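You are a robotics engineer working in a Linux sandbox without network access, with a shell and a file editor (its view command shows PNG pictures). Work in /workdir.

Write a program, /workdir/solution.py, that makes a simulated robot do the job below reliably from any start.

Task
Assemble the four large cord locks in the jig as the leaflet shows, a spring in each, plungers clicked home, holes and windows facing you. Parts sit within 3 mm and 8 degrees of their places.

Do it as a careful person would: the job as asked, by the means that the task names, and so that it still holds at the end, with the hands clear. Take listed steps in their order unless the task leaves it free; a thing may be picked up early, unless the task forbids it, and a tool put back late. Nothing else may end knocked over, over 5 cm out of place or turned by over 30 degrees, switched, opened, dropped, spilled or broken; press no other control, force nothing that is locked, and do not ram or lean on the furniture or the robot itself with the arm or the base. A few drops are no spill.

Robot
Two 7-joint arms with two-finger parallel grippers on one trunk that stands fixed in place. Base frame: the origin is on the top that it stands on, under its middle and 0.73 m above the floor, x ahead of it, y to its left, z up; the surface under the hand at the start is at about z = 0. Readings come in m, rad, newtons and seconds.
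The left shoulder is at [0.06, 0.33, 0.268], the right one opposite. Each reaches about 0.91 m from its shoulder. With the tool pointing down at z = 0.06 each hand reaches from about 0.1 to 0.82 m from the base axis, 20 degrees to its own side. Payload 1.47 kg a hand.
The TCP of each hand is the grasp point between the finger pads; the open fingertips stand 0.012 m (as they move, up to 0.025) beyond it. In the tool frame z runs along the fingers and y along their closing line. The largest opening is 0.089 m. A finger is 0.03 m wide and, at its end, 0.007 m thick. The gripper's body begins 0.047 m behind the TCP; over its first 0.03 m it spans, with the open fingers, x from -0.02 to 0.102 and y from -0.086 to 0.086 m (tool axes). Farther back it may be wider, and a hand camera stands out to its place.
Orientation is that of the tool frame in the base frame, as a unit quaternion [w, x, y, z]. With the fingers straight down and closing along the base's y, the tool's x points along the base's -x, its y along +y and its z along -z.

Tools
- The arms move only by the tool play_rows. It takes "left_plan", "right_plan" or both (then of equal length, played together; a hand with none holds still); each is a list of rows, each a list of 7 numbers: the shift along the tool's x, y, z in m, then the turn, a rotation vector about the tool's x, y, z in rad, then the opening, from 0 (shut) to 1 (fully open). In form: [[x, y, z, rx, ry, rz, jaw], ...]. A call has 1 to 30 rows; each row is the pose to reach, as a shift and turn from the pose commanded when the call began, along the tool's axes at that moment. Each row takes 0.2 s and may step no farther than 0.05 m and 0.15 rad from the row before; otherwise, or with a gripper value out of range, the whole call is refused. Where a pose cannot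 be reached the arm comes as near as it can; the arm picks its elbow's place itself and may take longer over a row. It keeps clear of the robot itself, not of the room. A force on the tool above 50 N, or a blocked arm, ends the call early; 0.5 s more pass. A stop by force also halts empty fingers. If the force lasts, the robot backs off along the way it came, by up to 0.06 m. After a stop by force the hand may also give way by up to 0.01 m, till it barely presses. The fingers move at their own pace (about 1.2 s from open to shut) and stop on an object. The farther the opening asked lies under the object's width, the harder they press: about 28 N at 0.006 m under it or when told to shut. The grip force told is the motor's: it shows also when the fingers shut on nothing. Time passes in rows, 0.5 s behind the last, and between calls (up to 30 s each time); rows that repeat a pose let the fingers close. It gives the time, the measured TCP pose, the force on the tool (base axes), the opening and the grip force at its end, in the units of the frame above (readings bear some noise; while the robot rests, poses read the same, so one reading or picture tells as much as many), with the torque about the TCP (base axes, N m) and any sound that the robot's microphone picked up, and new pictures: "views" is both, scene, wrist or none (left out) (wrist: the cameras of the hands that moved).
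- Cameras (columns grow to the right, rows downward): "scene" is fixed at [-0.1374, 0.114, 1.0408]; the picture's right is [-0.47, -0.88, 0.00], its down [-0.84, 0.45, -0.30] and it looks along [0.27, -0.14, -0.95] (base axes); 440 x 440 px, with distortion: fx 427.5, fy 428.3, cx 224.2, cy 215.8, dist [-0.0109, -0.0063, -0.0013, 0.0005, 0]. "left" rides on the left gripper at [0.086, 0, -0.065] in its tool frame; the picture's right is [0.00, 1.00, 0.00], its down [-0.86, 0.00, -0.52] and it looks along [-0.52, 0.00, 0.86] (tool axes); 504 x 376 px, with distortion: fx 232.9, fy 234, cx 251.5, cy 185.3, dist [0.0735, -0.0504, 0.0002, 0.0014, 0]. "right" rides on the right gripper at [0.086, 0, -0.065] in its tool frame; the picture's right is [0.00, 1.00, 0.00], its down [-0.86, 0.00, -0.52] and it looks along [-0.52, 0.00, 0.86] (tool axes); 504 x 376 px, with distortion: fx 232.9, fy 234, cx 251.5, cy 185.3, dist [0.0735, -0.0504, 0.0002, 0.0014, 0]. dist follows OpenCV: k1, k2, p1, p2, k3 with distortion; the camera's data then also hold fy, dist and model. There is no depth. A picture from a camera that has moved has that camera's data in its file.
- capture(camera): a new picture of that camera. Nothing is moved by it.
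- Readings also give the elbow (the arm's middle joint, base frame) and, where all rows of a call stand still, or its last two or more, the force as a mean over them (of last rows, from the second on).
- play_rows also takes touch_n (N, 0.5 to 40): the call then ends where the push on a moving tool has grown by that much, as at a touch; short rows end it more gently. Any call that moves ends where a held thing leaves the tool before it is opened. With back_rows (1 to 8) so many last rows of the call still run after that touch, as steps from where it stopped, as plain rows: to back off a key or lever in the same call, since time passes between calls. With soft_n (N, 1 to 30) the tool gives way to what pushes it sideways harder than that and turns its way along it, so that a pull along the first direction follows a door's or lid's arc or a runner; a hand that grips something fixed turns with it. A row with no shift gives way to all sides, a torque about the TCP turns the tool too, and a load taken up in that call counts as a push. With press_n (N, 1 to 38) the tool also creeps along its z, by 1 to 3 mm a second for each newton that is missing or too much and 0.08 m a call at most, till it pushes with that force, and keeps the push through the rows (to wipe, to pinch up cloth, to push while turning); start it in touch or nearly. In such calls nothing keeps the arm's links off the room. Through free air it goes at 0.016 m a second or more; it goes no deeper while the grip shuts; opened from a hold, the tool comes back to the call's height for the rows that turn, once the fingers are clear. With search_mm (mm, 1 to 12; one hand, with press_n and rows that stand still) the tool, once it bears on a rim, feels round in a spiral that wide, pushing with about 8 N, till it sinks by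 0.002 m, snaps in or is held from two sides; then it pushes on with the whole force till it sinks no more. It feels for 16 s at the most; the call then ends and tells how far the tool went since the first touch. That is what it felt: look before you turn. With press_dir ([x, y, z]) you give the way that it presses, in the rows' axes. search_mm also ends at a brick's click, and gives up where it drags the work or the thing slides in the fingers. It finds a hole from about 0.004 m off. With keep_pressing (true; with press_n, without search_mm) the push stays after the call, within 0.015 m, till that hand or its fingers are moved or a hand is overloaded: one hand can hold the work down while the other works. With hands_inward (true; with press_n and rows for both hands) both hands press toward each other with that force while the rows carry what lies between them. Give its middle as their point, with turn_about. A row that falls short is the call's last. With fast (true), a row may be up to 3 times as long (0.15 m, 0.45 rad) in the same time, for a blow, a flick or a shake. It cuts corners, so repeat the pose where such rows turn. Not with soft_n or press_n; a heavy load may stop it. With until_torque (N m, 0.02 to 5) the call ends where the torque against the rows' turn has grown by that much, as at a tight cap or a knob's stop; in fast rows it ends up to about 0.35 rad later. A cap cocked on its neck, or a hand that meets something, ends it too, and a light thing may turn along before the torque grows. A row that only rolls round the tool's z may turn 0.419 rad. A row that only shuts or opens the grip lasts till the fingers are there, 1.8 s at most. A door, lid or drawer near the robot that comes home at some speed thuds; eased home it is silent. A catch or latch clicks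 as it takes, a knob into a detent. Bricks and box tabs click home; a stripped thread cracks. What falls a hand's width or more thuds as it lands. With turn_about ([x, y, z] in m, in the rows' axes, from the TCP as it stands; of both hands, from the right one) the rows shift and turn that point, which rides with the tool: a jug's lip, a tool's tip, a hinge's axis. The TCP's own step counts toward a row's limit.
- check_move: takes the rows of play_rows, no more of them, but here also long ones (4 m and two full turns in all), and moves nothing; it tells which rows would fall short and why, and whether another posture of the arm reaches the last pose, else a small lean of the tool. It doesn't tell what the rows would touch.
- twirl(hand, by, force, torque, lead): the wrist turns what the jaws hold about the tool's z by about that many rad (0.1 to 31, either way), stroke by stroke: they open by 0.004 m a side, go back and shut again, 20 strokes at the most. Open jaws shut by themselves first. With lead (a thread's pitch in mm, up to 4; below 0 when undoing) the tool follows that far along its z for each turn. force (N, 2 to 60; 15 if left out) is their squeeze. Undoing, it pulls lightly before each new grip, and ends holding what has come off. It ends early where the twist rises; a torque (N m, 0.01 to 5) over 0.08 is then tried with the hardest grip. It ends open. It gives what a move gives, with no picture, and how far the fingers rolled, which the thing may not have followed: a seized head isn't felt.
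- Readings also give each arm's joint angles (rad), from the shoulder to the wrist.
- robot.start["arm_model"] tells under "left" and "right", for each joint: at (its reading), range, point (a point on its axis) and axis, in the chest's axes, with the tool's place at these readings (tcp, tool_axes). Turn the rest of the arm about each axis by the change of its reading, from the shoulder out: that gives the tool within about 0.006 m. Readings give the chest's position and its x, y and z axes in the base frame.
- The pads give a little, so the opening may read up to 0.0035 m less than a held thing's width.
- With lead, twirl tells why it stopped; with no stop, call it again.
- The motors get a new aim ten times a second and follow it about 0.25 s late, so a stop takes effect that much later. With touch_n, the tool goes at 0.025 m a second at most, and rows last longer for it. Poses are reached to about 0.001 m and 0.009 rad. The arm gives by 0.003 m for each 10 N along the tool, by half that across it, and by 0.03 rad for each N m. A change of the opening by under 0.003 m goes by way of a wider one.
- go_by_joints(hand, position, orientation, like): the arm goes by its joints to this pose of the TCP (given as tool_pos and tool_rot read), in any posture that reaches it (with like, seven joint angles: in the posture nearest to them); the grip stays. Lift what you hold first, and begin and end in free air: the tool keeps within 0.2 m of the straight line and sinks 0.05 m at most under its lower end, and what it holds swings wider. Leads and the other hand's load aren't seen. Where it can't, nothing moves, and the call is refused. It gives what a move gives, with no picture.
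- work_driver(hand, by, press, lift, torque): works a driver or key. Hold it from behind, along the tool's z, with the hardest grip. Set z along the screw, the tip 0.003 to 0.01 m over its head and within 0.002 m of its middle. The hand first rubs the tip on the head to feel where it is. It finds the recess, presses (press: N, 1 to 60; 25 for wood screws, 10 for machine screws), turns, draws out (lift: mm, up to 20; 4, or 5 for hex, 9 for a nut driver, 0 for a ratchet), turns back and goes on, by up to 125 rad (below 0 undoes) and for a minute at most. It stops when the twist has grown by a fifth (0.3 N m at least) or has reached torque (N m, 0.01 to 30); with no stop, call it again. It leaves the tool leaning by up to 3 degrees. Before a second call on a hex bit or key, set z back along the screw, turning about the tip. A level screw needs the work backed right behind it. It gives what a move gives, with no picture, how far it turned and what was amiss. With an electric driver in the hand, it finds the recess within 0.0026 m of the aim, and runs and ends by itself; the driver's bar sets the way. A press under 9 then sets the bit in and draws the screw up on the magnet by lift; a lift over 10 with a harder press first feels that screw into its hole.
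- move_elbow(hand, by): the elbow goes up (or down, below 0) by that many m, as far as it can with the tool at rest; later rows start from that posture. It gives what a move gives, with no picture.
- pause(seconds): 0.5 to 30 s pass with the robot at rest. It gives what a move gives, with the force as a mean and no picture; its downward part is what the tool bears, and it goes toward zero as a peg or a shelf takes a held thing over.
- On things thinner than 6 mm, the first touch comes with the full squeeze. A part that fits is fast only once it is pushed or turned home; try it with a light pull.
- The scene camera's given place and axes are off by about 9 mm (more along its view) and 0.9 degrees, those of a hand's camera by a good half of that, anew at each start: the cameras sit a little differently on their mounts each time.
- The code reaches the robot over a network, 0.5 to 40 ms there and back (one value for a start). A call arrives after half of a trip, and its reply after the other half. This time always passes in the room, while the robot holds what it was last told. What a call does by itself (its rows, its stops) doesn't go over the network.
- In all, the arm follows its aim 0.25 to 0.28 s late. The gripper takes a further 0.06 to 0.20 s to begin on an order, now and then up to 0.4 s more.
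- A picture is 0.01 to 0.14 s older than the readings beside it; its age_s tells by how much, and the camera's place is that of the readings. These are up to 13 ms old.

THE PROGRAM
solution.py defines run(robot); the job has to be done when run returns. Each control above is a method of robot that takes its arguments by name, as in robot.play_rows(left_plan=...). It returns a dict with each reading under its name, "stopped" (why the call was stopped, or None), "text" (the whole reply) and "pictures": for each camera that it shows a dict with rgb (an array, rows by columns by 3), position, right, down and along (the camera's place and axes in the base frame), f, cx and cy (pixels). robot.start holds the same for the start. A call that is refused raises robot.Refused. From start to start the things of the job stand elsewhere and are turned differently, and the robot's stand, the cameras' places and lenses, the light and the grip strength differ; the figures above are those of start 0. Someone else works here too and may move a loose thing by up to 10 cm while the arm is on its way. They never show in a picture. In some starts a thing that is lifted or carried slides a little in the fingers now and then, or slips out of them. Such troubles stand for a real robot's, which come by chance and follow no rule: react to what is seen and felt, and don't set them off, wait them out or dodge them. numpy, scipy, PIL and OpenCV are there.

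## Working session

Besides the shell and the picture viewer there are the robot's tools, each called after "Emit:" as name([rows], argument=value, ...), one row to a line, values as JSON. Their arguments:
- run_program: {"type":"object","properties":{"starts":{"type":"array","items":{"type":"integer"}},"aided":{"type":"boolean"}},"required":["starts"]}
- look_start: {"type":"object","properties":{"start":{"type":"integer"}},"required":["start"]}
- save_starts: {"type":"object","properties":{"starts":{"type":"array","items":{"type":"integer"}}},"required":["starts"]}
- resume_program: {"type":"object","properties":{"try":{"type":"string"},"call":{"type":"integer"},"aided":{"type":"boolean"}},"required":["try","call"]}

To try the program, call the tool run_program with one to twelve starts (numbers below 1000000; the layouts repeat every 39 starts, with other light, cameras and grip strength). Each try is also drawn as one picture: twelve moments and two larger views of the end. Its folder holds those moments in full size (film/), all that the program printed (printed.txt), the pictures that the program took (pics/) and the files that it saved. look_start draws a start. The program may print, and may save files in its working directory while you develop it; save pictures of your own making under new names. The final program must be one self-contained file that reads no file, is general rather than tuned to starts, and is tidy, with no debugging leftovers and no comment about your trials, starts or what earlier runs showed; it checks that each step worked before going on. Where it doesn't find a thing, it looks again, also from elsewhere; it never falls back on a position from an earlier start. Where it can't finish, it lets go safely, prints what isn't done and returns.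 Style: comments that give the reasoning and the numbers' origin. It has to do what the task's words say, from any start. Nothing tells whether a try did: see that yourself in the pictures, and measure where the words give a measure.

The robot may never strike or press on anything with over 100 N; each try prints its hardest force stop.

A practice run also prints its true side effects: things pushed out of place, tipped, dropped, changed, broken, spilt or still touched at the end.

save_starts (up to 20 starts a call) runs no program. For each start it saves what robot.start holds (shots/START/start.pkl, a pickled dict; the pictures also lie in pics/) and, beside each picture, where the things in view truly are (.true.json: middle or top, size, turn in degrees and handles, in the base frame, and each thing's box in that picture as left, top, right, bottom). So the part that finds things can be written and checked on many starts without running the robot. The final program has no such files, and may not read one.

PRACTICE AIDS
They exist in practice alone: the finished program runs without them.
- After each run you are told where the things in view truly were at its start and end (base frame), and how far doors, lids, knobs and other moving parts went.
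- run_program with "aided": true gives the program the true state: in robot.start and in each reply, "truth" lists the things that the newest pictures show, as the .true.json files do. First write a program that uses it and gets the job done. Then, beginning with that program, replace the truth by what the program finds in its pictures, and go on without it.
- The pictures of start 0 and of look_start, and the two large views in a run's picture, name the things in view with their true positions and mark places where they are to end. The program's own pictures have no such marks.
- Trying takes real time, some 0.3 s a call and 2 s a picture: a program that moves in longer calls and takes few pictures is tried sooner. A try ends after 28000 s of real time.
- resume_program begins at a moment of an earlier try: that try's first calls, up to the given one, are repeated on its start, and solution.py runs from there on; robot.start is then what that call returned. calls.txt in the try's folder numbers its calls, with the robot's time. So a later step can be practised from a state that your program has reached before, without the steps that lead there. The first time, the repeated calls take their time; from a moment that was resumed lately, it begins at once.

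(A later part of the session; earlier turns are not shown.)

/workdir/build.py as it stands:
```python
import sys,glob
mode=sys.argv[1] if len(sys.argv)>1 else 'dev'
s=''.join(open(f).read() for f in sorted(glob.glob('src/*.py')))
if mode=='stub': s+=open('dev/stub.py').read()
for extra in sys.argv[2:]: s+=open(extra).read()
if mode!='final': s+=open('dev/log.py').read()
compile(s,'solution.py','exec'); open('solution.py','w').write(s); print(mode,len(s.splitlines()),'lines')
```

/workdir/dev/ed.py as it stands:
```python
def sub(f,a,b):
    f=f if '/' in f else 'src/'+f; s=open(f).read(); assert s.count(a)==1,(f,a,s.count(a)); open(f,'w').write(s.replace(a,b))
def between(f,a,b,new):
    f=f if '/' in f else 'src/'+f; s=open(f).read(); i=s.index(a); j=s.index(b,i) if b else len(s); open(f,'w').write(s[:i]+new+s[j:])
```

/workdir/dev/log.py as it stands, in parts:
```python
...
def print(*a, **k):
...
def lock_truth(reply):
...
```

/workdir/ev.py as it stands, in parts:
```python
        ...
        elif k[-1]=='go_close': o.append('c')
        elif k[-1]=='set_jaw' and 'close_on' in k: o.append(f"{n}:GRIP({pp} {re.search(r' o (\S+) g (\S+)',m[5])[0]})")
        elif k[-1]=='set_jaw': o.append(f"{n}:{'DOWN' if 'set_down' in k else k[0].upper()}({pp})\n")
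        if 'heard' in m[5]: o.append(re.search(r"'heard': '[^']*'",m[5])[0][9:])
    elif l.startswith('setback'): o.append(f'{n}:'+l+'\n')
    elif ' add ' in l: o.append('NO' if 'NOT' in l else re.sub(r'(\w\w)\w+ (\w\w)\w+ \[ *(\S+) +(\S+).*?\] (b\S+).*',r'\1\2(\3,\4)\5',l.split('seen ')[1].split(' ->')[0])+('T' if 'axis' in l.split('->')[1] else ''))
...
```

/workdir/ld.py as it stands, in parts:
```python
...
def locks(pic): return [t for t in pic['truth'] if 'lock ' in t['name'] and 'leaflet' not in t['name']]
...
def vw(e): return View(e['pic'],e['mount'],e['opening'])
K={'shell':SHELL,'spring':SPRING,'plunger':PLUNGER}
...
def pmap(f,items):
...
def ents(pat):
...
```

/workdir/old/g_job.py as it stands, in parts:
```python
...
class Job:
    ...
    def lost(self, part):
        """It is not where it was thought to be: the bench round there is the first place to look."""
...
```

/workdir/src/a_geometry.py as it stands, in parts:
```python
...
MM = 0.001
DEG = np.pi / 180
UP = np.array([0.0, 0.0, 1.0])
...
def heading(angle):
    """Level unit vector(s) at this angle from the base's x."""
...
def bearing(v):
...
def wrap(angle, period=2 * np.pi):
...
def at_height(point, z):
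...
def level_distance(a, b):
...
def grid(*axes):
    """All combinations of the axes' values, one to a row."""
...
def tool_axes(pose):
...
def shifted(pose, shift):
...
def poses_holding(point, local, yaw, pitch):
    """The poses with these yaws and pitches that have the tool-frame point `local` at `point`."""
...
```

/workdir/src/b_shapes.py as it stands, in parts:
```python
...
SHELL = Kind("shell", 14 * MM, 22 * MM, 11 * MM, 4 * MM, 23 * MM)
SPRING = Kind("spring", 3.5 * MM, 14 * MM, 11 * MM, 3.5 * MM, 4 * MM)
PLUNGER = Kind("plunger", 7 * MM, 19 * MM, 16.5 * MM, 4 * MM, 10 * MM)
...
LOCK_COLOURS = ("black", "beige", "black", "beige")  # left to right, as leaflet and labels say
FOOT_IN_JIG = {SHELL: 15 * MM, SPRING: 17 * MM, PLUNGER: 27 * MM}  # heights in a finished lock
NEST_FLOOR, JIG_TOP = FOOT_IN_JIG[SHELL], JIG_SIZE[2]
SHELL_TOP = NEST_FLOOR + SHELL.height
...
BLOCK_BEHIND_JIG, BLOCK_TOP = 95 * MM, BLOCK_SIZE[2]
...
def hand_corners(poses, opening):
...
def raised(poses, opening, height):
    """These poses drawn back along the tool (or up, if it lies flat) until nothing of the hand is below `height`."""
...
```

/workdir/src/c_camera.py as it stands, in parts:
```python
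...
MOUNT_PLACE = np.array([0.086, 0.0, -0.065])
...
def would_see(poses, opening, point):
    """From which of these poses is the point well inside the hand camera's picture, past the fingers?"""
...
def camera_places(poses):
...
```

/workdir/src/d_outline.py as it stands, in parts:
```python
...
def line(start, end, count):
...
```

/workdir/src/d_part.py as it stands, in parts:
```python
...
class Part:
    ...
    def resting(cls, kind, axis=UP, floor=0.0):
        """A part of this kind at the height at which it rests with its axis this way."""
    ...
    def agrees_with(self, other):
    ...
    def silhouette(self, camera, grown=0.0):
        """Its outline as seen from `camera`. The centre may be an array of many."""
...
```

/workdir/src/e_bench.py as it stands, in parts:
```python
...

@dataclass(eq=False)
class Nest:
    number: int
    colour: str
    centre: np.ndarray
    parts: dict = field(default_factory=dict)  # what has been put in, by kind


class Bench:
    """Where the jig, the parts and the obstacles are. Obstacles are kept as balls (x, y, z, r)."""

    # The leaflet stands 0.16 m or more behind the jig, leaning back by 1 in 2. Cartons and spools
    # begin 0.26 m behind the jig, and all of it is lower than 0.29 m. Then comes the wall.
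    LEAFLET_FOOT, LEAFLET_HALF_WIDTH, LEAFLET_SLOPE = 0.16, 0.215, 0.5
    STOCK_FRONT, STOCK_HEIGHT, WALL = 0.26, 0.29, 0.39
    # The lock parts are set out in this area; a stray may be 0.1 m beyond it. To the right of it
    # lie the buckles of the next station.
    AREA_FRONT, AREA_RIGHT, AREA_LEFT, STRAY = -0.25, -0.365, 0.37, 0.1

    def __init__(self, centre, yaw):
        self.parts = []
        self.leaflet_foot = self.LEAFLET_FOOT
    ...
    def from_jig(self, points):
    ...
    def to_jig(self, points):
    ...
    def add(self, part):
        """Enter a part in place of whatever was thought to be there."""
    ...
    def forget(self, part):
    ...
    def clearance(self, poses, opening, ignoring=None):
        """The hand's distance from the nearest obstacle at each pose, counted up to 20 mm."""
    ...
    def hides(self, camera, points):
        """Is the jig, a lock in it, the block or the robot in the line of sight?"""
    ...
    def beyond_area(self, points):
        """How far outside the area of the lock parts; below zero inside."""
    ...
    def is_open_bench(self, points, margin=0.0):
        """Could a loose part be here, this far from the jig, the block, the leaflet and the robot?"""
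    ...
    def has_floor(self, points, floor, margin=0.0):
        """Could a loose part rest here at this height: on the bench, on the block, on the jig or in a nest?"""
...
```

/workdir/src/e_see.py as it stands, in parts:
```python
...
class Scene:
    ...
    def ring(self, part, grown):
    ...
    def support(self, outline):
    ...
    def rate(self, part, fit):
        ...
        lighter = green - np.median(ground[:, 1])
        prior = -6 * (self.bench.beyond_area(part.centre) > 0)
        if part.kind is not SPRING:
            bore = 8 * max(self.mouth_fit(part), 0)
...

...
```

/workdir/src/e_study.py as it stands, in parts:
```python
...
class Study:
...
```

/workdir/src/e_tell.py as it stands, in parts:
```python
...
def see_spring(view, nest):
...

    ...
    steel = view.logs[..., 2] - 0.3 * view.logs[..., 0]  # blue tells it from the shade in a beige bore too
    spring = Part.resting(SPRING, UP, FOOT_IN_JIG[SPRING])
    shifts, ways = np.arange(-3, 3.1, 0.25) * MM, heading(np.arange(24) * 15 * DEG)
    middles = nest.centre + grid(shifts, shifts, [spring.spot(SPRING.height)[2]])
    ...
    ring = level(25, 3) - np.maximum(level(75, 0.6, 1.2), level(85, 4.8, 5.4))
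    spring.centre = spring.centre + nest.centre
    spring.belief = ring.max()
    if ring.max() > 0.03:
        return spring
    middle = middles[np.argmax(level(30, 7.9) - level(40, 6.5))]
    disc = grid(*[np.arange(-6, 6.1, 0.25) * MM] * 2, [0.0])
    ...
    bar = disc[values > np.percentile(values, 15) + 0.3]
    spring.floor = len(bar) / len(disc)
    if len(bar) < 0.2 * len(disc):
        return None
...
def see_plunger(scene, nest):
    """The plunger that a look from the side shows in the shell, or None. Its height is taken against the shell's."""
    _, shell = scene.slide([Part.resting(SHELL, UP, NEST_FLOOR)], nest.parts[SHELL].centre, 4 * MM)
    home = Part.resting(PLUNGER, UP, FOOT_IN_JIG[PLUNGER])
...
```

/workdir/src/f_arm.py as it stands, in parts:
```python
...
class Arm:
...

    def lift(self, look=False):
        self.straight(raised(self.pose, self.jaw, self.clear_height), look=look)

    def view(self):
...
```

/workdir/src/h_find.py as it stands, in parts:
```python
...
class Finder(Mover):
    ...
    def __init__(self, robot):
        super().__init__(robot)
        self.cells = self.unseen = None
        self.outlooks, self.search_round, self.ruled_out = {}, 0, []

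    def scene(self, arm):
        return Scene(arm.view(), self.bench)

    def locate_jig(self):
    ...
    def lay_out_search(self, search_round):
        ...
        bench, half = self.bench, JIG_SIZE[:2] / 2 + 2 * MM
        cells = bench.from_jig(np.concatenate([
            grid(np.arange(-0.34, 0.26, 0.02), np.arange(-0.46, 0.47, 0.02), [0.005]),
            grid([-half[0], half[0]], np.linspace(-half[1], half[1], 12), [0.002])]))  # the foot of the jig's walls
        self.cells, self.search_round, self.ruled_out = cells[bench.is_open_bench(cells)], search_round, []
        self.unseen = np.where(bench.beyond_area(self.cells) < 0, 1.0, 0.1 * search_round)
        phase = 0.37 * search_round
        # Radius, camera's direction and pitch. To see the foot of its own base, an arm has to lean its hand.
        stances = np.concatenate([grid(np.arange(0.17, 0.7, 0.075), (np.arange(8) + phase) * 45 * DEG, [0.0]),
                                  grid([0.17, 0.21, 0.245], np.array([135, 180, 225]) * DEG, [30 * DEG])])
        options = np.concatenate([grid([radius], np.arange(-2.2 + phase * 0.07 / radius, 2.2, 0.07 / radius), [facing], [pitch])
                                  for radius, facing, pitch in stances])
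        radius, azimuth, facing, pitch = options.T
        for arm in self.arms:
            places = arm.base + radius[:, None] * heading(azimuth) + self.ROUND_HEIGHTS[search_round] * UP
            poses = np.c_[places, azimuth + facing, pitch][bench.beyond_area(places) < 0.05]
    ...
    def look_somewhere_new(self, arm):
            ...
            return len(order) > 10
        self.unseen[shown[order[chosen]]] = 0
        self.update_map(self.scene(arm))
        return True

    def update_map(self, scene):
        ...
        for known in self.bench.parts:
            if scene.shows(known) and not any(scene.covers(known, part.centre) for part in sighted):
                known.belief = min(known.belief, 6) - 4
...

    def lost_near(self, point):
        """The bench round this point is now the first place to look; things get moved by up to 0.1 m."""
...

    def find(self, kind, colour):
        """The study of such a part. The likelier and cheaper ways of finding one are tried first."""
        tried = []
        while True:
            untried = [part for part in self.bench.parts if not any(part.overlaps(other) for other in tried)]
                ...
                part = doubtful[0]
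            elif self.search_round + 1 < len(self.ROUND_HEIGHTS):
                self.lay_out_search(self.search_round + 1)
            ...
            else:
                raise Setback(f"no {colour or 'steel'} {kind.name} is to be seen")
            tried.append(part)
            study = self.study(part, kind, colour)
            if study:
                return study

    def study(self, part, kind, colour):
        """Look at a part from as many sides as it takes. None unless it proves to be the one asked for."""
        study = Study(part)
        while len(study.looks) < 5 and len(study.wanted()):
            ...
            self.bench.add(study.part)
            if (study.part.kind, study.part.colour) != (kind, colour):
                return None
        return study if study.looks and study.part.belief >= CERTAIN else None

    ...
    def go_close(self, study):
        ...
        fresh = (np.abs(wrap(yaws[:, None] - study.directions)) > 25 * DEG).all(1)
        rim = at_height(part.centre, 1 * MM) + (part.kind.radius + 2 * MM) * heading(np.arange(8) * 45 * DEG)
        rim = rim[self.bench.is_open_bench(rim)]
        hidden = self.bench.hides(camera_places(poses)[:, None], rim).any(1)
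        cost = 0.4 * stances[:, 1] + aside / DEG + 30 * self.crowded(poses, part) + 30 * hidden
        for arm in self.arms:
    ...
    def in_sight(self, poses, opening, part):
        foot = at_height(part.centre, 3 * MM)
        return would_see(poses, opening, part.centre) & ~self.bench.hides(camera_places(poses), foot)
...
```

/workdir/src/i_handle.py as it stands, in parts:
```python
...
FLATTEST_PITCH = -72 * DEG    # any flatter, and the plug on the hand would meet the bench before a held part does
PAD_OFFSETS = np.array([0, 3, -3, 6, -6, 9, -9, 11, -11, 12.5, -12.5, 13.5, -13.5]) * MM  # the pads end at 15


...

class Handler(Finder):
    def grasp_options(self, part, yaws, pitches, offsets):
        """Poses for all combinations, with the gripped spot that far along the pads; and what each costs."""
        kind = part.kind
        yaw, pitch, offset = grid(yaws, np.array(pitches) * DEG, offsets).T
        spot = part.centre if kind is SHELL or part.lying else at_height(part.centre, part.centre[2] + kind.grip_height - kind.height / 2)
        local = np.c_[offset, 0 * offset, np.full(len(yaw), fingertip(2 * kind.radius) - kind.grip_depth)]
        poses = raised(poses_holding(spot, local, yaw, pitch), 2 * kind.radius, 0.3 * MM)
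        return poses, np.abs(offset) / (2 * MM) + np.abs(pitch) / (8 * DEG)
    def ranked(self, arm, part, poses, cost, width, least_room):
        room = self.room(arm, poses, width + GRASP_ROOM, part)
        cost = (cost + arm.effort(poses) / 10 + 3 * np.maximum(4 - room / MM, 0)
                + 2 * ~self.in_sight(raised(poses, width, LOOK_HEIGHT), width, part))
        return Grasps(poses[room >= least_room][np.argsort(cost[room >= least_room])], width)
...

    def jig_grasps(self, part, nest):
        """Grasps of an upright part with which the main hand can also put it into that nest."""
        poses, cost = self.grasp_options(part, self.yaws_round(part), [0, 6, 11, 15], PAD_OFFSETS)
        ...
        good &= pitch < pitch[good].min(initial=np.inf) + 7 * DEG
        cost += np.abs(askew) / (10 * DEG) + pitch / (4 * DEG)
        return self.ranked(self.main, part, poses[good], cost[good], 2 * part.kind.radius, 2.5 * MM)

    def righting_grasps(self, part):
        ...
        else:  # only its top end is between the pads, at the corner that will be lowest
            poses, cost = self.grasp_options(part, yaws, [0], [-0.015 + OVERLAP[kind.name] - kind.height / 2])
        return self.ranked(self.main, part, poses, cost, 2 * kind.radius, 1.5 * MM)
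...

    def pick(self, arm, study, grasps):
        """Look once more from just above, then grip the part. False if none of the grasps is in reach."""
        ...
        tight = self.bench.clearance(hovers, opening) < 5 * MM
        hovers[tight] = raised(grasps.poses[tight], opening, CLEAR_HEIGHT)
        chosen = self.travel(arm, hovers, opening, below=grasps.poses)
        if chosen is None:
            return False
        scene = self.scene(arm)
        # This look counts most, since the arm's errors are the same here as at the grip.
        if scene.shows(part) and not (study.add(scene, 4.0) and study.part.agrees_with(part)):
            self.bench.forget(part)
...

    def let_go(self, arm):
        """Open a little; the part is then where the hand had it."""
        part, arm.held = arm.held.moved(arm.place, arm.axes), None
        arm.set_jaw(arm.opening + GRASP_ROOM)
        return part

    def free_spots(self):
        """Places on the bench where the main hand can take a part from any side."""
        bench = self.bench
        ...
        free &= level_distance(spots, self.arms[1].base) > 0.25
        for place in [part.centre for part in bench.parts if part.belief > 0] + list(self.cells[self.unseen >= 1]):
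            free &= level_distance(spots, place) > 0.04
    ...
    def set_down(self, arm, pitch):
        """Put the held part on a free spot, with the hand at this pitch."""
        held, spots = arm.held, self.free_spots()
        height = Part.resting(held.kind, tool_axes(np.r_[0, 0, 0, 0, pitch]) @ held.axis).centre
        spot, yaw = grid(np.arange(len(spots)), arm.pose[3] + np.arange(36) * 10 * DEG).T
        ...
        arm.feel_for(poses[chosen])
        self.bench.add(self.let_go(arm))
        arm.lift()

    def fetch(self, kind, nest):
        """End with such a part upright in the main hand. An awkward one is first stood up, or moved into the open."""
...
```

```bash
cd /workdir && cat > /tmp/e7.py <<'E'
import sys; sys.path.insert(0,'dev')
from ed import *
sub('e_tell.py','''    spring.centre = spring.centre + nest.centre
    spring.belief = ring.max()
    if ring.max() > 0.03:
        return spring
''','''    if ring.max() > 0.15:  # 0.3 to 0.8 for one that stands, else below 0
        return spring
''')
sub('e_tell.py','''    spring = Part.resting(SPRING, UP, FOOT_IN_JIG[SPRING])
''','''    spring = nest.part_in_place(SPRING)
''')
sub('e_tell.py','''    spring.floor = len(bar) / len(disc)
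    if len(bar) < 0.2 * len(disc):''','''    if len(bar) < 0.25 * len(disc):  # it covers half of the bore''')
between('e_tell.py','    _, shell = scene.slide',None,'''    shell, home = nest.part_in_place(SHELL), nest.part_in_place(PLUNGER)
    _, shell = scene.slide([shell], shell.centre, 4 * MM)
    lifts = np.arange(-2, 12, 0.25)[:, None] * MM * UP
    outline = replace(home, centre=at_height(shell.centre, home.centre[2]) + lifts).silhouette(scene.view.place)
    fits = scene.support(outline[:, outline[0, :, :, 2].min(-1) > home.centre[2] - 1 * MM])  # the cap alone
    if fits.max() < 0.6:  # 0.75 or more with a plunger; the background alone gives up to 0.5
        return None
    return replace(home, centre=home.centre + lifts[np.argmax(fits)])
''')
between('e_bench.py','@dataclass(eq=False)\nclass Nest','class Bench','''@dataclass(eq=False)
class Nest:
    number: int
    colour: str
    centre: np.ndarray
    parts: dict = field(default_factory=dict)    # what is in it, or may be, by kind
    unchecked: set = field(default_factory=set)  # the kinds of these that no picture has yet shown in place

    def part_in_place(self, kind):
        centre = at_height(self.centre, FOOT_IN_JIG[kind] + kind.height / 2)
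        return Part(kind, None if kind is SPRING else self.colour, centre, belief=1.0, floor=FOOT_IN_JIG[kind])

    def expect(self, kind):
        self.parts[kind] = self.part_in_place(kind)
        self.unchecked.add(kind)

    def has(self, kind):
        return kind in self.parts and kind not in self.unchecked


''')
sub('b_shapes.py','''FOOT_IN_JIG = {SHELL: 15 * MM, SPRING: 17 * MM, PLUNGER: 27 * MM}  # heights in a finished lock''','''FOOT_IN_JIG = {SHELL: 15 * MM, SPRING: 17 * MM, PLUNGER: 27 * MM}  # heights in a finished lock, in the leaflet's order''')
# finder
sub('h_find.py','''    def scene(self, arm):
        return Scene(arm.view(), self.bench)
''','''    def scene(self, arm, floor=0.0):
        return Scene(arm.view(), self.bench, floor)
''')
sub('h_find.py','''        self.cells = self.unseen = None
''','''        self.cells = self.floors = self.unseen = None
''')
between('h_find.py','''        cells = bench.from_jig(np.concatenate([''','''        phase = 0.37''','''        cells = bench.from_jig(np.concatenate([
            grid(np.arange(-0.34, 0.26, 0.02), np.arange(-0.46, 0.47, 0.02), [0.005]),
            grid([-half[0], half[0]], np.linspace(-half[1], half[1], 12), [0.002])]))  # the foot of the jig's walls
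        cells = cells[bench.is_open_bench(cells)]
        tops = bench.from_jig(np.concatenate([grid([-0.02, 0.02], np.linspace(-0.1, 0.1, 9), [JIG_TOP]),
                                              grid([BLOCK_BEHIND_JIG], np.linspace(-0.06, 0.06, 5), [BLOCK_TOP])]))
        self.cells = np.concatenate([cells, tops + 0.005 * UP])
        self.floors = np.r_[np.zeros(len(cells)), tops[:, 2]]
        # Only a stray is beyond the area, or on top of something.
        self.unseen = np.where((bench.beyond_area(self.cells) < 0) & (self.floors == 0), 1.0, 0.5 * (search_round > 0))
        self.search_round, self.ruled_out = search_round, []
''')
sub('h_find.py','self.ROUND_HEIGHTS[search_round] * UP','self.ROUND_HEIGHTS[search_round % 3] * UP')
sub('h_find.py','''        self.unseen[shown[order[chosen]]] = 0
        self.update_map(self.scene(arm))
        return True
''','''        shown = shown[order[chosen]]
        for floor in {0.0, *self.floors[shown & (self.unseen > 0)]}:
            self.update_map(self.scene(arm, floor))
        self.unseen[shown] = 0
        return True
''')
sub('h_find.py','''            if scene.shows(known) and not any''','''            if known.floor == scene.floor and scene.shows(known) and not any''')
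between('h_find.py','    def lost_near','    def find','''    def lost_near(self, point, dropped=False):
        """The bench round this point is now the first place to look; things get moved by up to 0.1 m."""
        distance = level_distance(self.cells, point)
        urgency = np.where(distance < 0.13, 10.0, np.where(distance < 0.25, 1.0, 0.0))
        self.unseen = np.maximum(self.unseen, urgency * ((self.floors == 0) | dropped & (distance < 0.1)))

''')
sub('h_find.py','''        tried = []
        while True:''','''        tried, last_round = [], self.search_round + 2
        while True:''')
sub('h_find.py','elif self.search_round + 1 < len(self.ROUND_HEIGHTS):','elif self.search_round < last_round:')
sub('h_find.py','''raise Setback(f"no {colour or 'steel'} {kind.name} is to be seen")''','''raise DeadEnd(f"no {colour or 'steel'} {kind.name} is to be seen")''')
sub('h_find.py','''            study = self.study(part, kind, colour)
            if study:
                return study

    def study(self, part, kind, colour):
        """Look at a part from as many sides as it takes. None unless it proves to be the one asked for."""
''','''            study = self.study(part, (kind, colour))
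            if study and (study.part.kind, study.part.colour) == (kind, colour):
                return study

    def study(self, part, sought=None):
        """Look at a part from as many sides as it takes, or till it is not the one sought. None if there is none."""
''')
sub('h_find.py','''            scene = self.scene(arm)
            if not study.looks:
                self.update_map(scene)''','''            scene = self.scene(arm, part.floor)
            if not study.looks and part.floor == 0:
                self.update_map(scene)''')
sub('h_find.py','''            if (study.part.kind, study.part.colour) != (kind, colour):
                return None
''','''            if sought and (study.part.kind, study.part.colour) != sought:
                break
''')
sub('h_find.py','foot = at_height(part.centre, 3 * MM)','foot = at_height(part.centre, part.ground + 3 * MM)')
sub('h_find.py','''        rim = at_height(part.centre, 1 * MM) + (part.kind.radius + 2 * MM) * heading(np.arange(8) * 45 * DEG)
        rim = rim[self.bench.is_open_bench(rim)]
        hidden = self.bench.hides(camera_places(poses)[:, None], rim).any(1)
''','''        rim = at_height(part.centre, part.ground + 1 * MM) + (part.kind.radius + 2 * MM) * heading(np.arange(8) * 45 * DEG)
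        hidden = self.bench.hides(camera_places(poses)[:, None], rim[self.bench.has_floor(rim, part.ground)]).any(1)
''')
sub('f_arm.py','''

CLEAR_HEIGHT''','''

class DeadEnd(Setback):
    """Trying again would not help."""


CLEAR_HEIGHT''')
# handler
sub('i_handle.py','''class Handler(Finder):
''','''class Handler(Finder):
    def __init__(self, robot):
        super().__init__(robot)
        self.failed_grasps = np.zeros((0, 5))

''')
sub('i_handle.py','2 * kind.radius, 0.3 * MM)','2 * kind.radius, part.ground + 0.3 * MM)')
sub('i_handle.py','''        cost = (cost + arm.effort(poses) / 10 + 3 * np.maximum(4 - room / MM, 0)
                + 2 * ~self.in_sight(raised(poses, width, LOOK_HEIGHT), width, part))''','''        failures = ((level_distance(poses[:, None], self.failed_grasps) < 0.02)
                    & (np.abs(wrap(poses[:, 3:4] - self.failed_grasps[:, 3], np.pi)) < 25 * DEG)).sum(1)
        cost = (cost + arm.effort(poses) / 10 + 3 * np.maximum(4 - room / MM, 0) + 10 * failures
                + 2 * ~self.in_sight(raised(poses, width, part.ground + LOOK_HEIGHT), width, part))''')
sub('i_handle.py','''    def jig_grasps(self, part, nest):
        """Grasps of an upright part with which the main hand can also put it into that nest."""''','''    def jig_grasps(self, part, nest, facing=None):
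        """Grasps of an upright part with which the main hand can also put it into that nest.

        The hand is turned along the part's hole, or along `facing`, as nearly as there is room for.
        """''')
sub('i_handle.py','''        cost += np.abs(askew) / (10 * DEG) + pitch / (4 * DEG)
''','''        cost += np.abs(askew if facing is None else wrap(poses[:, 3] - facing, np.pi)) / (10 * DEG) + pitch / (4 * DEG)
''')
sub('i_handle.py','''[-0.015 + OVERLAP[kind.name] - kind.height / 2])''','''[-PAD_HALF_WIDTH + END_HOLD - kind.height / 2])''')
sub('i_handle.py','''PAD_OFFSETS = np.array([0, 3, -3, 6, -6, 9, -9, 11, -11, 12.5, -12.5, 13.5, -13.5]) * MM  # the pads end at 15
''','''PAD_HALF_WIDTH = 15 * MM
PAD_OFFSETS = np.array([0, 3, -3, 6, -6, 9, -9, 11, -11, 12.5, -12.5, 13.5, -13.5]) * MM
END_HOLD = 6 * MM             # so much of a lying part is between the pads when it is stood up
''')
between('i_handle.py','    def pick(self','    def let_go','''    def hover(self, arm, part, grasps):
        """Go to just above the first of the grasps that is in reach; returns it, or None."""
        if not len(grasps.poses):
            return None
        opening = grasps.width + GRASP_ROOM
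        hovers = raised(grasps.poses, opening, part.ground + LOOK_HEIGHT)
        tight = self.bench.clearance(hovers, opening) < 5 * MM
        hovers[tight] = raised(hovers[tight], opening, CLEAR_HEIGHT)
        chosen = self.travel(arm, hovers, opening, below=grasps.poses)
        return None if chosen is None else grasps.poses[chosen]

    def pick(self, arm, study, grasps):
        """Look once more from just above, then take the part up. False if none of the grasps is in reach."""
        part = study.part
        grasp = self.hover(arm, part, grasps)
        if grasp is None:
            return False
        scene = self.scene(arm, part.floor)
        # This look counts most, since the arm's errors are the same here as at the grip.
        if scene.shows(part) and not (study.add(scene, 4.0) and study.part.agrees_with(part)):
            self.bench.forget(part)
            self.lost_near(part.centre)
            raise Setback(f"the {part} is not where it was")
        self.take_up(arm, study.part, shifted(grasp, study.part.centre - part.centre), grasps.width)
        return True

    def take_up(self, arm, part, grasp, width):
        met = arm.feel_for(grasp) > 2.5 * MM
        if not met:
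            arm.set_jaw(part.kind.squeeze_to)
        if met or not arm.grips or not 2 * part.kind.radius - 3.5 * MM < arm.opening < width + 1.5 * MM:
            self.failed_grasps = np.vstack([self.failed_grasps, grasp])
            arm.set_jaw(width + GRASP_ROOM)
            raise Setback(f"the fingers {'met something beside' if met else 'got no proper hold of'} the {part}")
        self.bench.forget(part)
        arm.held, arm.grip_pitch = replace(part.moved(-arm.place @ arm.axes, arm.axes.T), floor=0.0), grasp[4]
        arm.held.centre[1] = 0  # the fingers centre it between them
        arm.lift()

''')
between('i_handle.py','    def let_go','    def free_spots','''    def let_go(self, arm):
        """Open a little and draw back. Returns the part, placed where the hand had it."""
        part, arm.held = arm.held.moved(arm.place, arm.axes), None
        arm.set_jaw(arm.opening + GRASP_ROOM)
        arm.lift()
        return part

''')
sub('i_handle.py','''        self.bench.add(self.let_go(arm))
        arm.lift()
''','''        self.bench.add(self.let_go(arm))
''')
sub('i_handle.py','''        held, spots = arm.held, self.free_spots()
''','''        held, spots = arm.held, self.free_spots()
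''')
sub('i_handle.py','list(self.cells[self.unseen >= 1])','list(self.cells[(self.unseen >= 1) & (self.floors == 0)])')
between('i_handle.py','    def fetch',None,'''    def survey(self):
        """Look at all that has not been seen, or may have changed: a spot is free only if it has been seen to be."""
        while self.look_somewhere_new(self.main):
            pass

    def move_into_open(self, study):
        """Put a part on a free spot, standing it up on the way if there is room for that grasp."""
        part = study.part
        self.survey()
        if not part.upright and self.pick(self.main, study, self.righting_grasps(part)):
            return self.set_down(self.main, max(self.main.grip_pitch - part.tilt, FLATTEST_PITCH))
        for arm in self.arms:
            if self.pick(arm, study, self.relay_grasps(arm, part)):
                return self.set_down(arm, arm.grip_pitch)
        raise Setback(f"the {part} cannot be gripped where it is")

    def fetch(self, kind, nest):
        """End with such a part upright in the main hand."""
        for _ in range(5):
            study = self.find(kind, nest.part_in_place(kind).colour)
            if study.part.upright and not len(study.wanted()) and self.pick(self.main, study, self.jig_grasps(study.part, nest)):
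                return
            self.move_into_open(study)
        raise Setback(f"the {study.part} will not stand up")
''')
sub('f_arm.py','''    def lift(self, look=False):
        self.straight(raised(self.pose, self.jaw, self.clear_height), look=look)
''','''    def lift(self):
        goal = raised(self.pose, self.jaw, self.clear_height)
        if goal[2] > self.pose[2] + 1 * MM:
            self.follow(np.array([*self.leg(self.pose, goal), goal]))
''')
E
python /tmp/e7.py && cat > src/j_job.py <<'E'


# ---------------------------------------------------------------- the job

class Job(Handler):
    """Each part is put in and then checked in a picture; what a check finds amiss is put right, or taken out again."""

    MOST_TURNS = 16            # of putting in and checking, for one part of one lock; it takes two if all goes well
    MOST_ASKEW = 5 * DEG       # the task allows 8 degrees, and a picture tells a shell's turn to within 2
    ROCKING = 28 * DEG         # a spring leans by up to 42 degrees, and tips back from under 27

    def bring_over(self, nest, foot_height):
        """Hold the part over the nest, its hole along the jig's front-to-back line. Returns that pose."""
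        arm, held = self.main, self.main.held
        askew = 0 if held.hole is None else wrap(bearing(tool_axes(np.r_[0, 0, 0, 0, arm.grip_pitch]) @ held.hole), np.pi)
        poses = poses_holding(at_height(nest.centre, foot_height + held.kind.height / 2), held.centre,
                              self.bench.yaw - askew + np.array([np.pi, 0]), arm.grip_pitch)
        poses = poses[self.room(arm, poses, arm.opening) > 1 * MM]
        chosen = self.travel(arm, poses)
        if chosen is None:
            raise Setback(f"nest {nest.number} is out of reach")
        return poses[chosen]

    def put_shell(self, nest):
        """The fingers cannot enter the nest: they let go just above the jig."""
        arm = self.main
        over = self.bring_over(nest, JIG_TOP + 6 * MM)
        arm.feel_for(shifted(over, (JIG_TOP + 1 * MM - hand_corners(over, arm.opening)[:, 2].min()) * UP))
        self.let_go(arm)

    def put_spring(self, nest):
        """Its fall drives it into the pocket at the bottom of the bore."""
        self.bring_over(nest, SHELL_TOP + 6 * MM)
        self.let_go(self.main)

    def put_plunger(self, nest):
        arm, gap = self.main, 4 * MM
        over = self.bring_over(nest, SHELL_TOP + gap)
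        if arm.feel_for(shifted(over, -(gap + 5 * MM) * UP)) > 2.5 * MM:
            raise Setback(f"the plunger does not enter shell {nest.number}")
        # It clicks at about 5 N. The aim is 4 mm too deep, as the arm gives and the plunger may slide in the pads.
        for force in (9, 14):
            arm.straight(shifted(over, (FOOT_IN_JIG[PLUNGER] - SHELL_TOP - gap - 4 * MM) * UP), touch_n=force)
            if "snap" in str(arm.reply.get("heard")):
                break
        self.let_go(arm)

    def study_shell(self, nest):
        """Close looks at the shell in a nest, which is a loose part on the map from then on. None if there is none."""
        shell = replace(nest.parts.pop(SHELL), hole=heading(self.bench.yaw))
        self.bench.add(shell)
        try:
            return self.study(shell)
        except Setback:
            nest.expect(SHELL)
            raise

    def check_shell(self, nest):
        study = self.study_shell(nest)
        if study is None:
            self.lost_near(nest.centre, dropped=True)
            raise Setback(f"there is no shell in nest {nest.number}")
        shell = study.part
        if shell.colour == nest.colour and shell.upright and abs(wrap(bearing(shell.hole) - self.bench.yaw, np.pi)) < self.MOST_ASKEW:
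            self.bench.forget(shell)
            nest.parts[SHELL] = nest.part_in_place(SHELL)
            nest.unchecked.discard(SHELL)
        else:
            print(f"The shell in nest {nest.number} does not sit right; taking it out again.")
            nest.expect(SHELL)
            self.move_into_open(study)

    def check_spring(self, nest):
        arm = self.main
        yaws, pitches = grid(np.arange(12) * 30 * DEG, np.array([-12, 0]) * DEG).T
        goals = poses_holding(at_height(nest.centre, 0.12), MOUNT_PLACE, yaws, pitches)
        goals = goals[(self.room(arm, goals, arm.opening) > 5 * MM) & (hand_corners(goals, arm.opening)[..., 2].min(1) > LOOK_HEIGHT)]
        if self.travel(arm, goals[np.argsort(arm.effort(goals) + goals[:, 4] / (4 * DEG))]) is None:
            raise Setback(f"shell {nest.number} cannot be looked into")
        spring = see_spring(arm.view(), nest)
        if spring is None:
            del nest.parts[SPRING]
            self.lost_near(nest.centre, dropped=True)
            raise Setback(f"there is no spring in shell {nest.number}")
        if spring.upright:
            nest.unchecked.discard(SPRING)
        else:
            print(f"The spring in shell {nest.number} leans; rocking the shell.")
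            self.rock(nest, bearing(spring.axis))

    def rock(self, nest, way):
        """Take the shell up, tilt it to and fro this way so that its spring tips into the pocket, and put it back."""
        arm = self.main
        study = self.study_shell(nest)
        try:
            if not (study and study.part.upright and self.pick(arm, study, self.jig_grasps(study.part, nest, way))):
                raise Setback(f"shell {nest.number} cannot be gripped")
        finally:
            nest.expect(SHELL)
        spots = np.vstack([nest.centre, self.free_spots()])
        spots = at_height(spots[np.argsort(level_distance(spots, nest.centre))], arm.clear_height + 0.02)
        pitches = arm.grip_pitch + self.ROCKING * np.array([0, 1, -1, 1, -1, 0])
        swings = poses_holding(spots[:, None], arm.held.centre, np.full((len(spots), 1), arm.pose[3]), pitches)
        swings = swings[(self.room(arm, swings.reshape(-1, 5), arm.opening).reshape(len(spots), -1) > 10 * MM).all(1)]
        chosen = self.travel(arm, swings[:, 0], look=False)
        if chosen is not None:
            for pose in swings[chosen, 1:]:
                arm.straight(pose)
        self.put_shell(nest)

    def check_plunger(self, nest):
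        arm, home, opening = self.main, nest.parts[PLUNGER], 0.06
        stances, yaws = grid(np.arange(3), self.bench.yaw + np.array([205, 155, 25, -25, 180, 0]) * DEG).T
        poses = self.close_poses(home, self.STANCES[stances.astype(int)], yaws)
        if self.travel(arm, poses[(self.room(arm, poses, opening) > 6 * MM) & would_see(poses, opening, home.centre)], opening) is None:
            raise Setback(f"lock {nest.number} cannot be looked at")
        plunger = see_plunger(self.scene(arm, NEST_FLOOR), nest)
        if plunger is None:
            del nest.parts[PLUNGER]
            self.lost_near(nest.centre, dropped=True)
            raise Setback(f"there is no plunger in shell {nest.number}")
        if plunger.centre[2] < home.centre[2] + 1.5 * MM:  # one that only rests on its spring stands 3 mm higher
            nest.unchecked.discard(PLUNGER)
            return
        print(f"The plunger in shell {nest.number} is not home; taking it out again.")
        self.survey()
        plunger.floor = SHELL_TOP
        grasps = self.relay_grasps(arm, plunger)
        grasp = self.hover(arm, plunger, grasps)
        if grasp is None:
            raise Setback(f"the plunger in shell {nest.number} cannot be gripped")
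        self.take_up(arm, plunger, grasp, grasps.width)
        del nest.parts[PLUNGER]
        nest.expect(SPRING)
        self.set_down(arm, arm.grip_pitch)

    def take_turn(self, kind, nest):
        put, check = {SHELL: (self.put_shell, self.check_shell), SPRING: (self.put_spring, self.check_spring),
                      PLUNGER: (self.put_plunger, self.check_plunger)}[kind]
        if kind in nest.parts:
            check(nest)
        else:
            self.fetch(kind, nest)
            put(nest)
            nest.expect(kind)

    def recover(self):
        """After a setback: get the hands clear and empty, and look for what they have lost."""
        for arm in self.arms:
            lost, arm.held = (None, arm.held) if arm.grips else (arm.held, None)
            arm.lift()
            if arm.held:
                self.set_down(arm, arm.grip_pitch)
            if lost:
                self.lost_near(arm.place, dropped=True)
                for nest in self.bench.nests:  # it may have fallen in
                    if level_distance(nest.centre, arm.place) < 0.04 and (lost.kind is SHELL or SHELL in nest.parts):
                        nest.expect(lost.kind)
                self.survey()

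    def assemble(self):
        """All shells, then all springs, then all plungers. A lock that is stuck does not hold up the others."""
        self.locate_jig()
        tasks = [(kind, nest) for kind in FOOT_IN_JIG for nest in self.bench.nests]
        turns, upset = dict.fromkeys(tasks, 0), False
        while True:
            stuck = {nest for kind, nest in tasks if turns[kind, nest] >= self.MOST_TURNS and not nest.has(kind)}
            task = next(((kind, nest) for kind, nest in tasks if not nest.has(kind) and nest not in stuck), None)
            if task is None:
                break
            turns[task] += 1
            try:
                if upset:
                    self.recover()
                    upset = False
                else:
                    self.take_turn(*task)
            except Setback as setback:
                print(f"Setback: {setback}.")
                turns[task] += self.MOST_TURNS * isinstance(setback, DeadEnd)
                upset = True
        for arm in self.arms:
            self.park(arm)
        for kind, nest in tasks:
            if not nest.has(kind):
                print(f"Not done: the {kind.name} of lock {nest.number}.")


def run(robot):
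    Job(robot).assemble()
E
cat > dev/x_provoke.py <<'E'

_rng = np.random.default_rng()
def _put_spring(self, nest):
    arm = self.main
    over = self.bring_over(nest, SHELL_TOP + 6 * MM)
    yaws, pitches = grid(arm.pose[3] + _rng.uniform(-1.2, 1.2, 6), np.array([28, -28]) * DEG).T
    poses = poses_holding(at_height(nest.centre, SHELL_TOP + 4.5 * MM), arm.held.centre, yaws, arm.grip_pitch + pitches)
    poses = poses[self.stands_well(arm, poses)]
    if len(poses):
        arm.straight(shifted(poses[0], 0.01 * UP)); arm.feel_for(poses[0])
    self.let_go(arm)
Job.put_spring = _put_spring
_see_spring = see_spring
def see_spring(view, nest):
    s = _see_spring(view, nest); t = [t for t in lock_truth(view.picture) if 'spring' in t['name'] and level_distance(t['centre'], nest.centre) < 0.012]
    print('SPRING', nest.number, s and ('upright' if s.upright else 'leans'), [x['tilt'] for x in t]); return s
LIMIT = 2400
E
python build.py dev dev/x_provoke.py && sed -i "s/'close_on'/'take_up'/; s/l.startswith('setback')/l.startswith(('Setback','The '))/" ev.py && cat > q10.py <<'E'
from ld import *
def work(a):
    r,i,e=a; b=Bench(*e['jig']); v=vw(e); o=[]
    for n in b.nests:
        for t in locks(e['pic']):
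            if level_distance(t['centre'],n.centre)<0.006 and t['centre'][2]<0.04: n.expect(K[t['name'].split()[-1]])
    for fl in (JIG_TOP,BLOCK_TOP):
        if level_distance(v.place,b.centre)<0.25:
            o+=[f"{r[1:3]}:{r[-2:]}#{i} {p.kind.name[:2]}{p.belief:.0f}{(b.to_jig(p.centre)*1000).round().astype(int)}" for p in Scene(v,b,fl).parts() if p.belief>-1]
    return o
A=[a for a in ents('01[79]_*') if a[2]['tag'].endswith(('look_somewhere_new','locate_jig'))][::2]
R=sum(pmap(work,A),[]); print(len(A),len(R),' | '.join(R[:60]))
E
python q10.py
```

```text
dev 2015 lines
134 10 17:42#39 sp-1[-5 52 27] | 17:44#45 sp1[97 57 19] | 17:46#3 sp-0[92 55 19] | 19:52#27 sp1[ 95 -21  19] | 19:52#99 sp0[-19  23  31] | 19:54#25 sp-0[95 20 19] | 19:54#80 sp1[95 23 19] | 19:54#94 sp0[ 90 -21  19] | 19:60#1 sp-1[109   0  15] | 19:63#81 sp-0[ 95 -15  16]
```

```bash
cd /workdir && python - <<'E'
import sys; sys.path.insert(0,'dev')
from ed import *
sub('e_see.py','''        prior = -6 * (self.bench.beyond_area(part.centre) > 0)
''','''        prior = -6 * (self.bench.beyond_area(part.centre) > 0) - 2 * (self.floor == BLOCK_TOP)  # its holes look like springs
''')
E
wc -l src/* dev/log.py; grep -h "^ *def " src/*.py | sed 's/(.*//' | sort | uniq -d; python build.py dev dev/x_provoke.py; python -m pyflakes solution.py 2>&1 | head
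```

```text
    92 src/a_geometry.py
    75 src/b_shapes.py
   109 src/c_camera.py
    49 src/d_outline.py
   102 src/d_part.py
    65 src/d_vision.py
    60 src/d_zcal.py
   150 src/e_bench.py
   229 src/e_see.py
    95 src/e_study.py
    41 src/e_tell.py
   190 src/f_arm.py
    92 src/g_move.py
   194 src/h_find.py
   187 src/i_handle.py
   190 src/j_job.py
    78 dev/log.py
  1998 total
    def __init__
    def add
    def support
    def trace
dev 2015 lines
python3.13: No module named pyflakes
```

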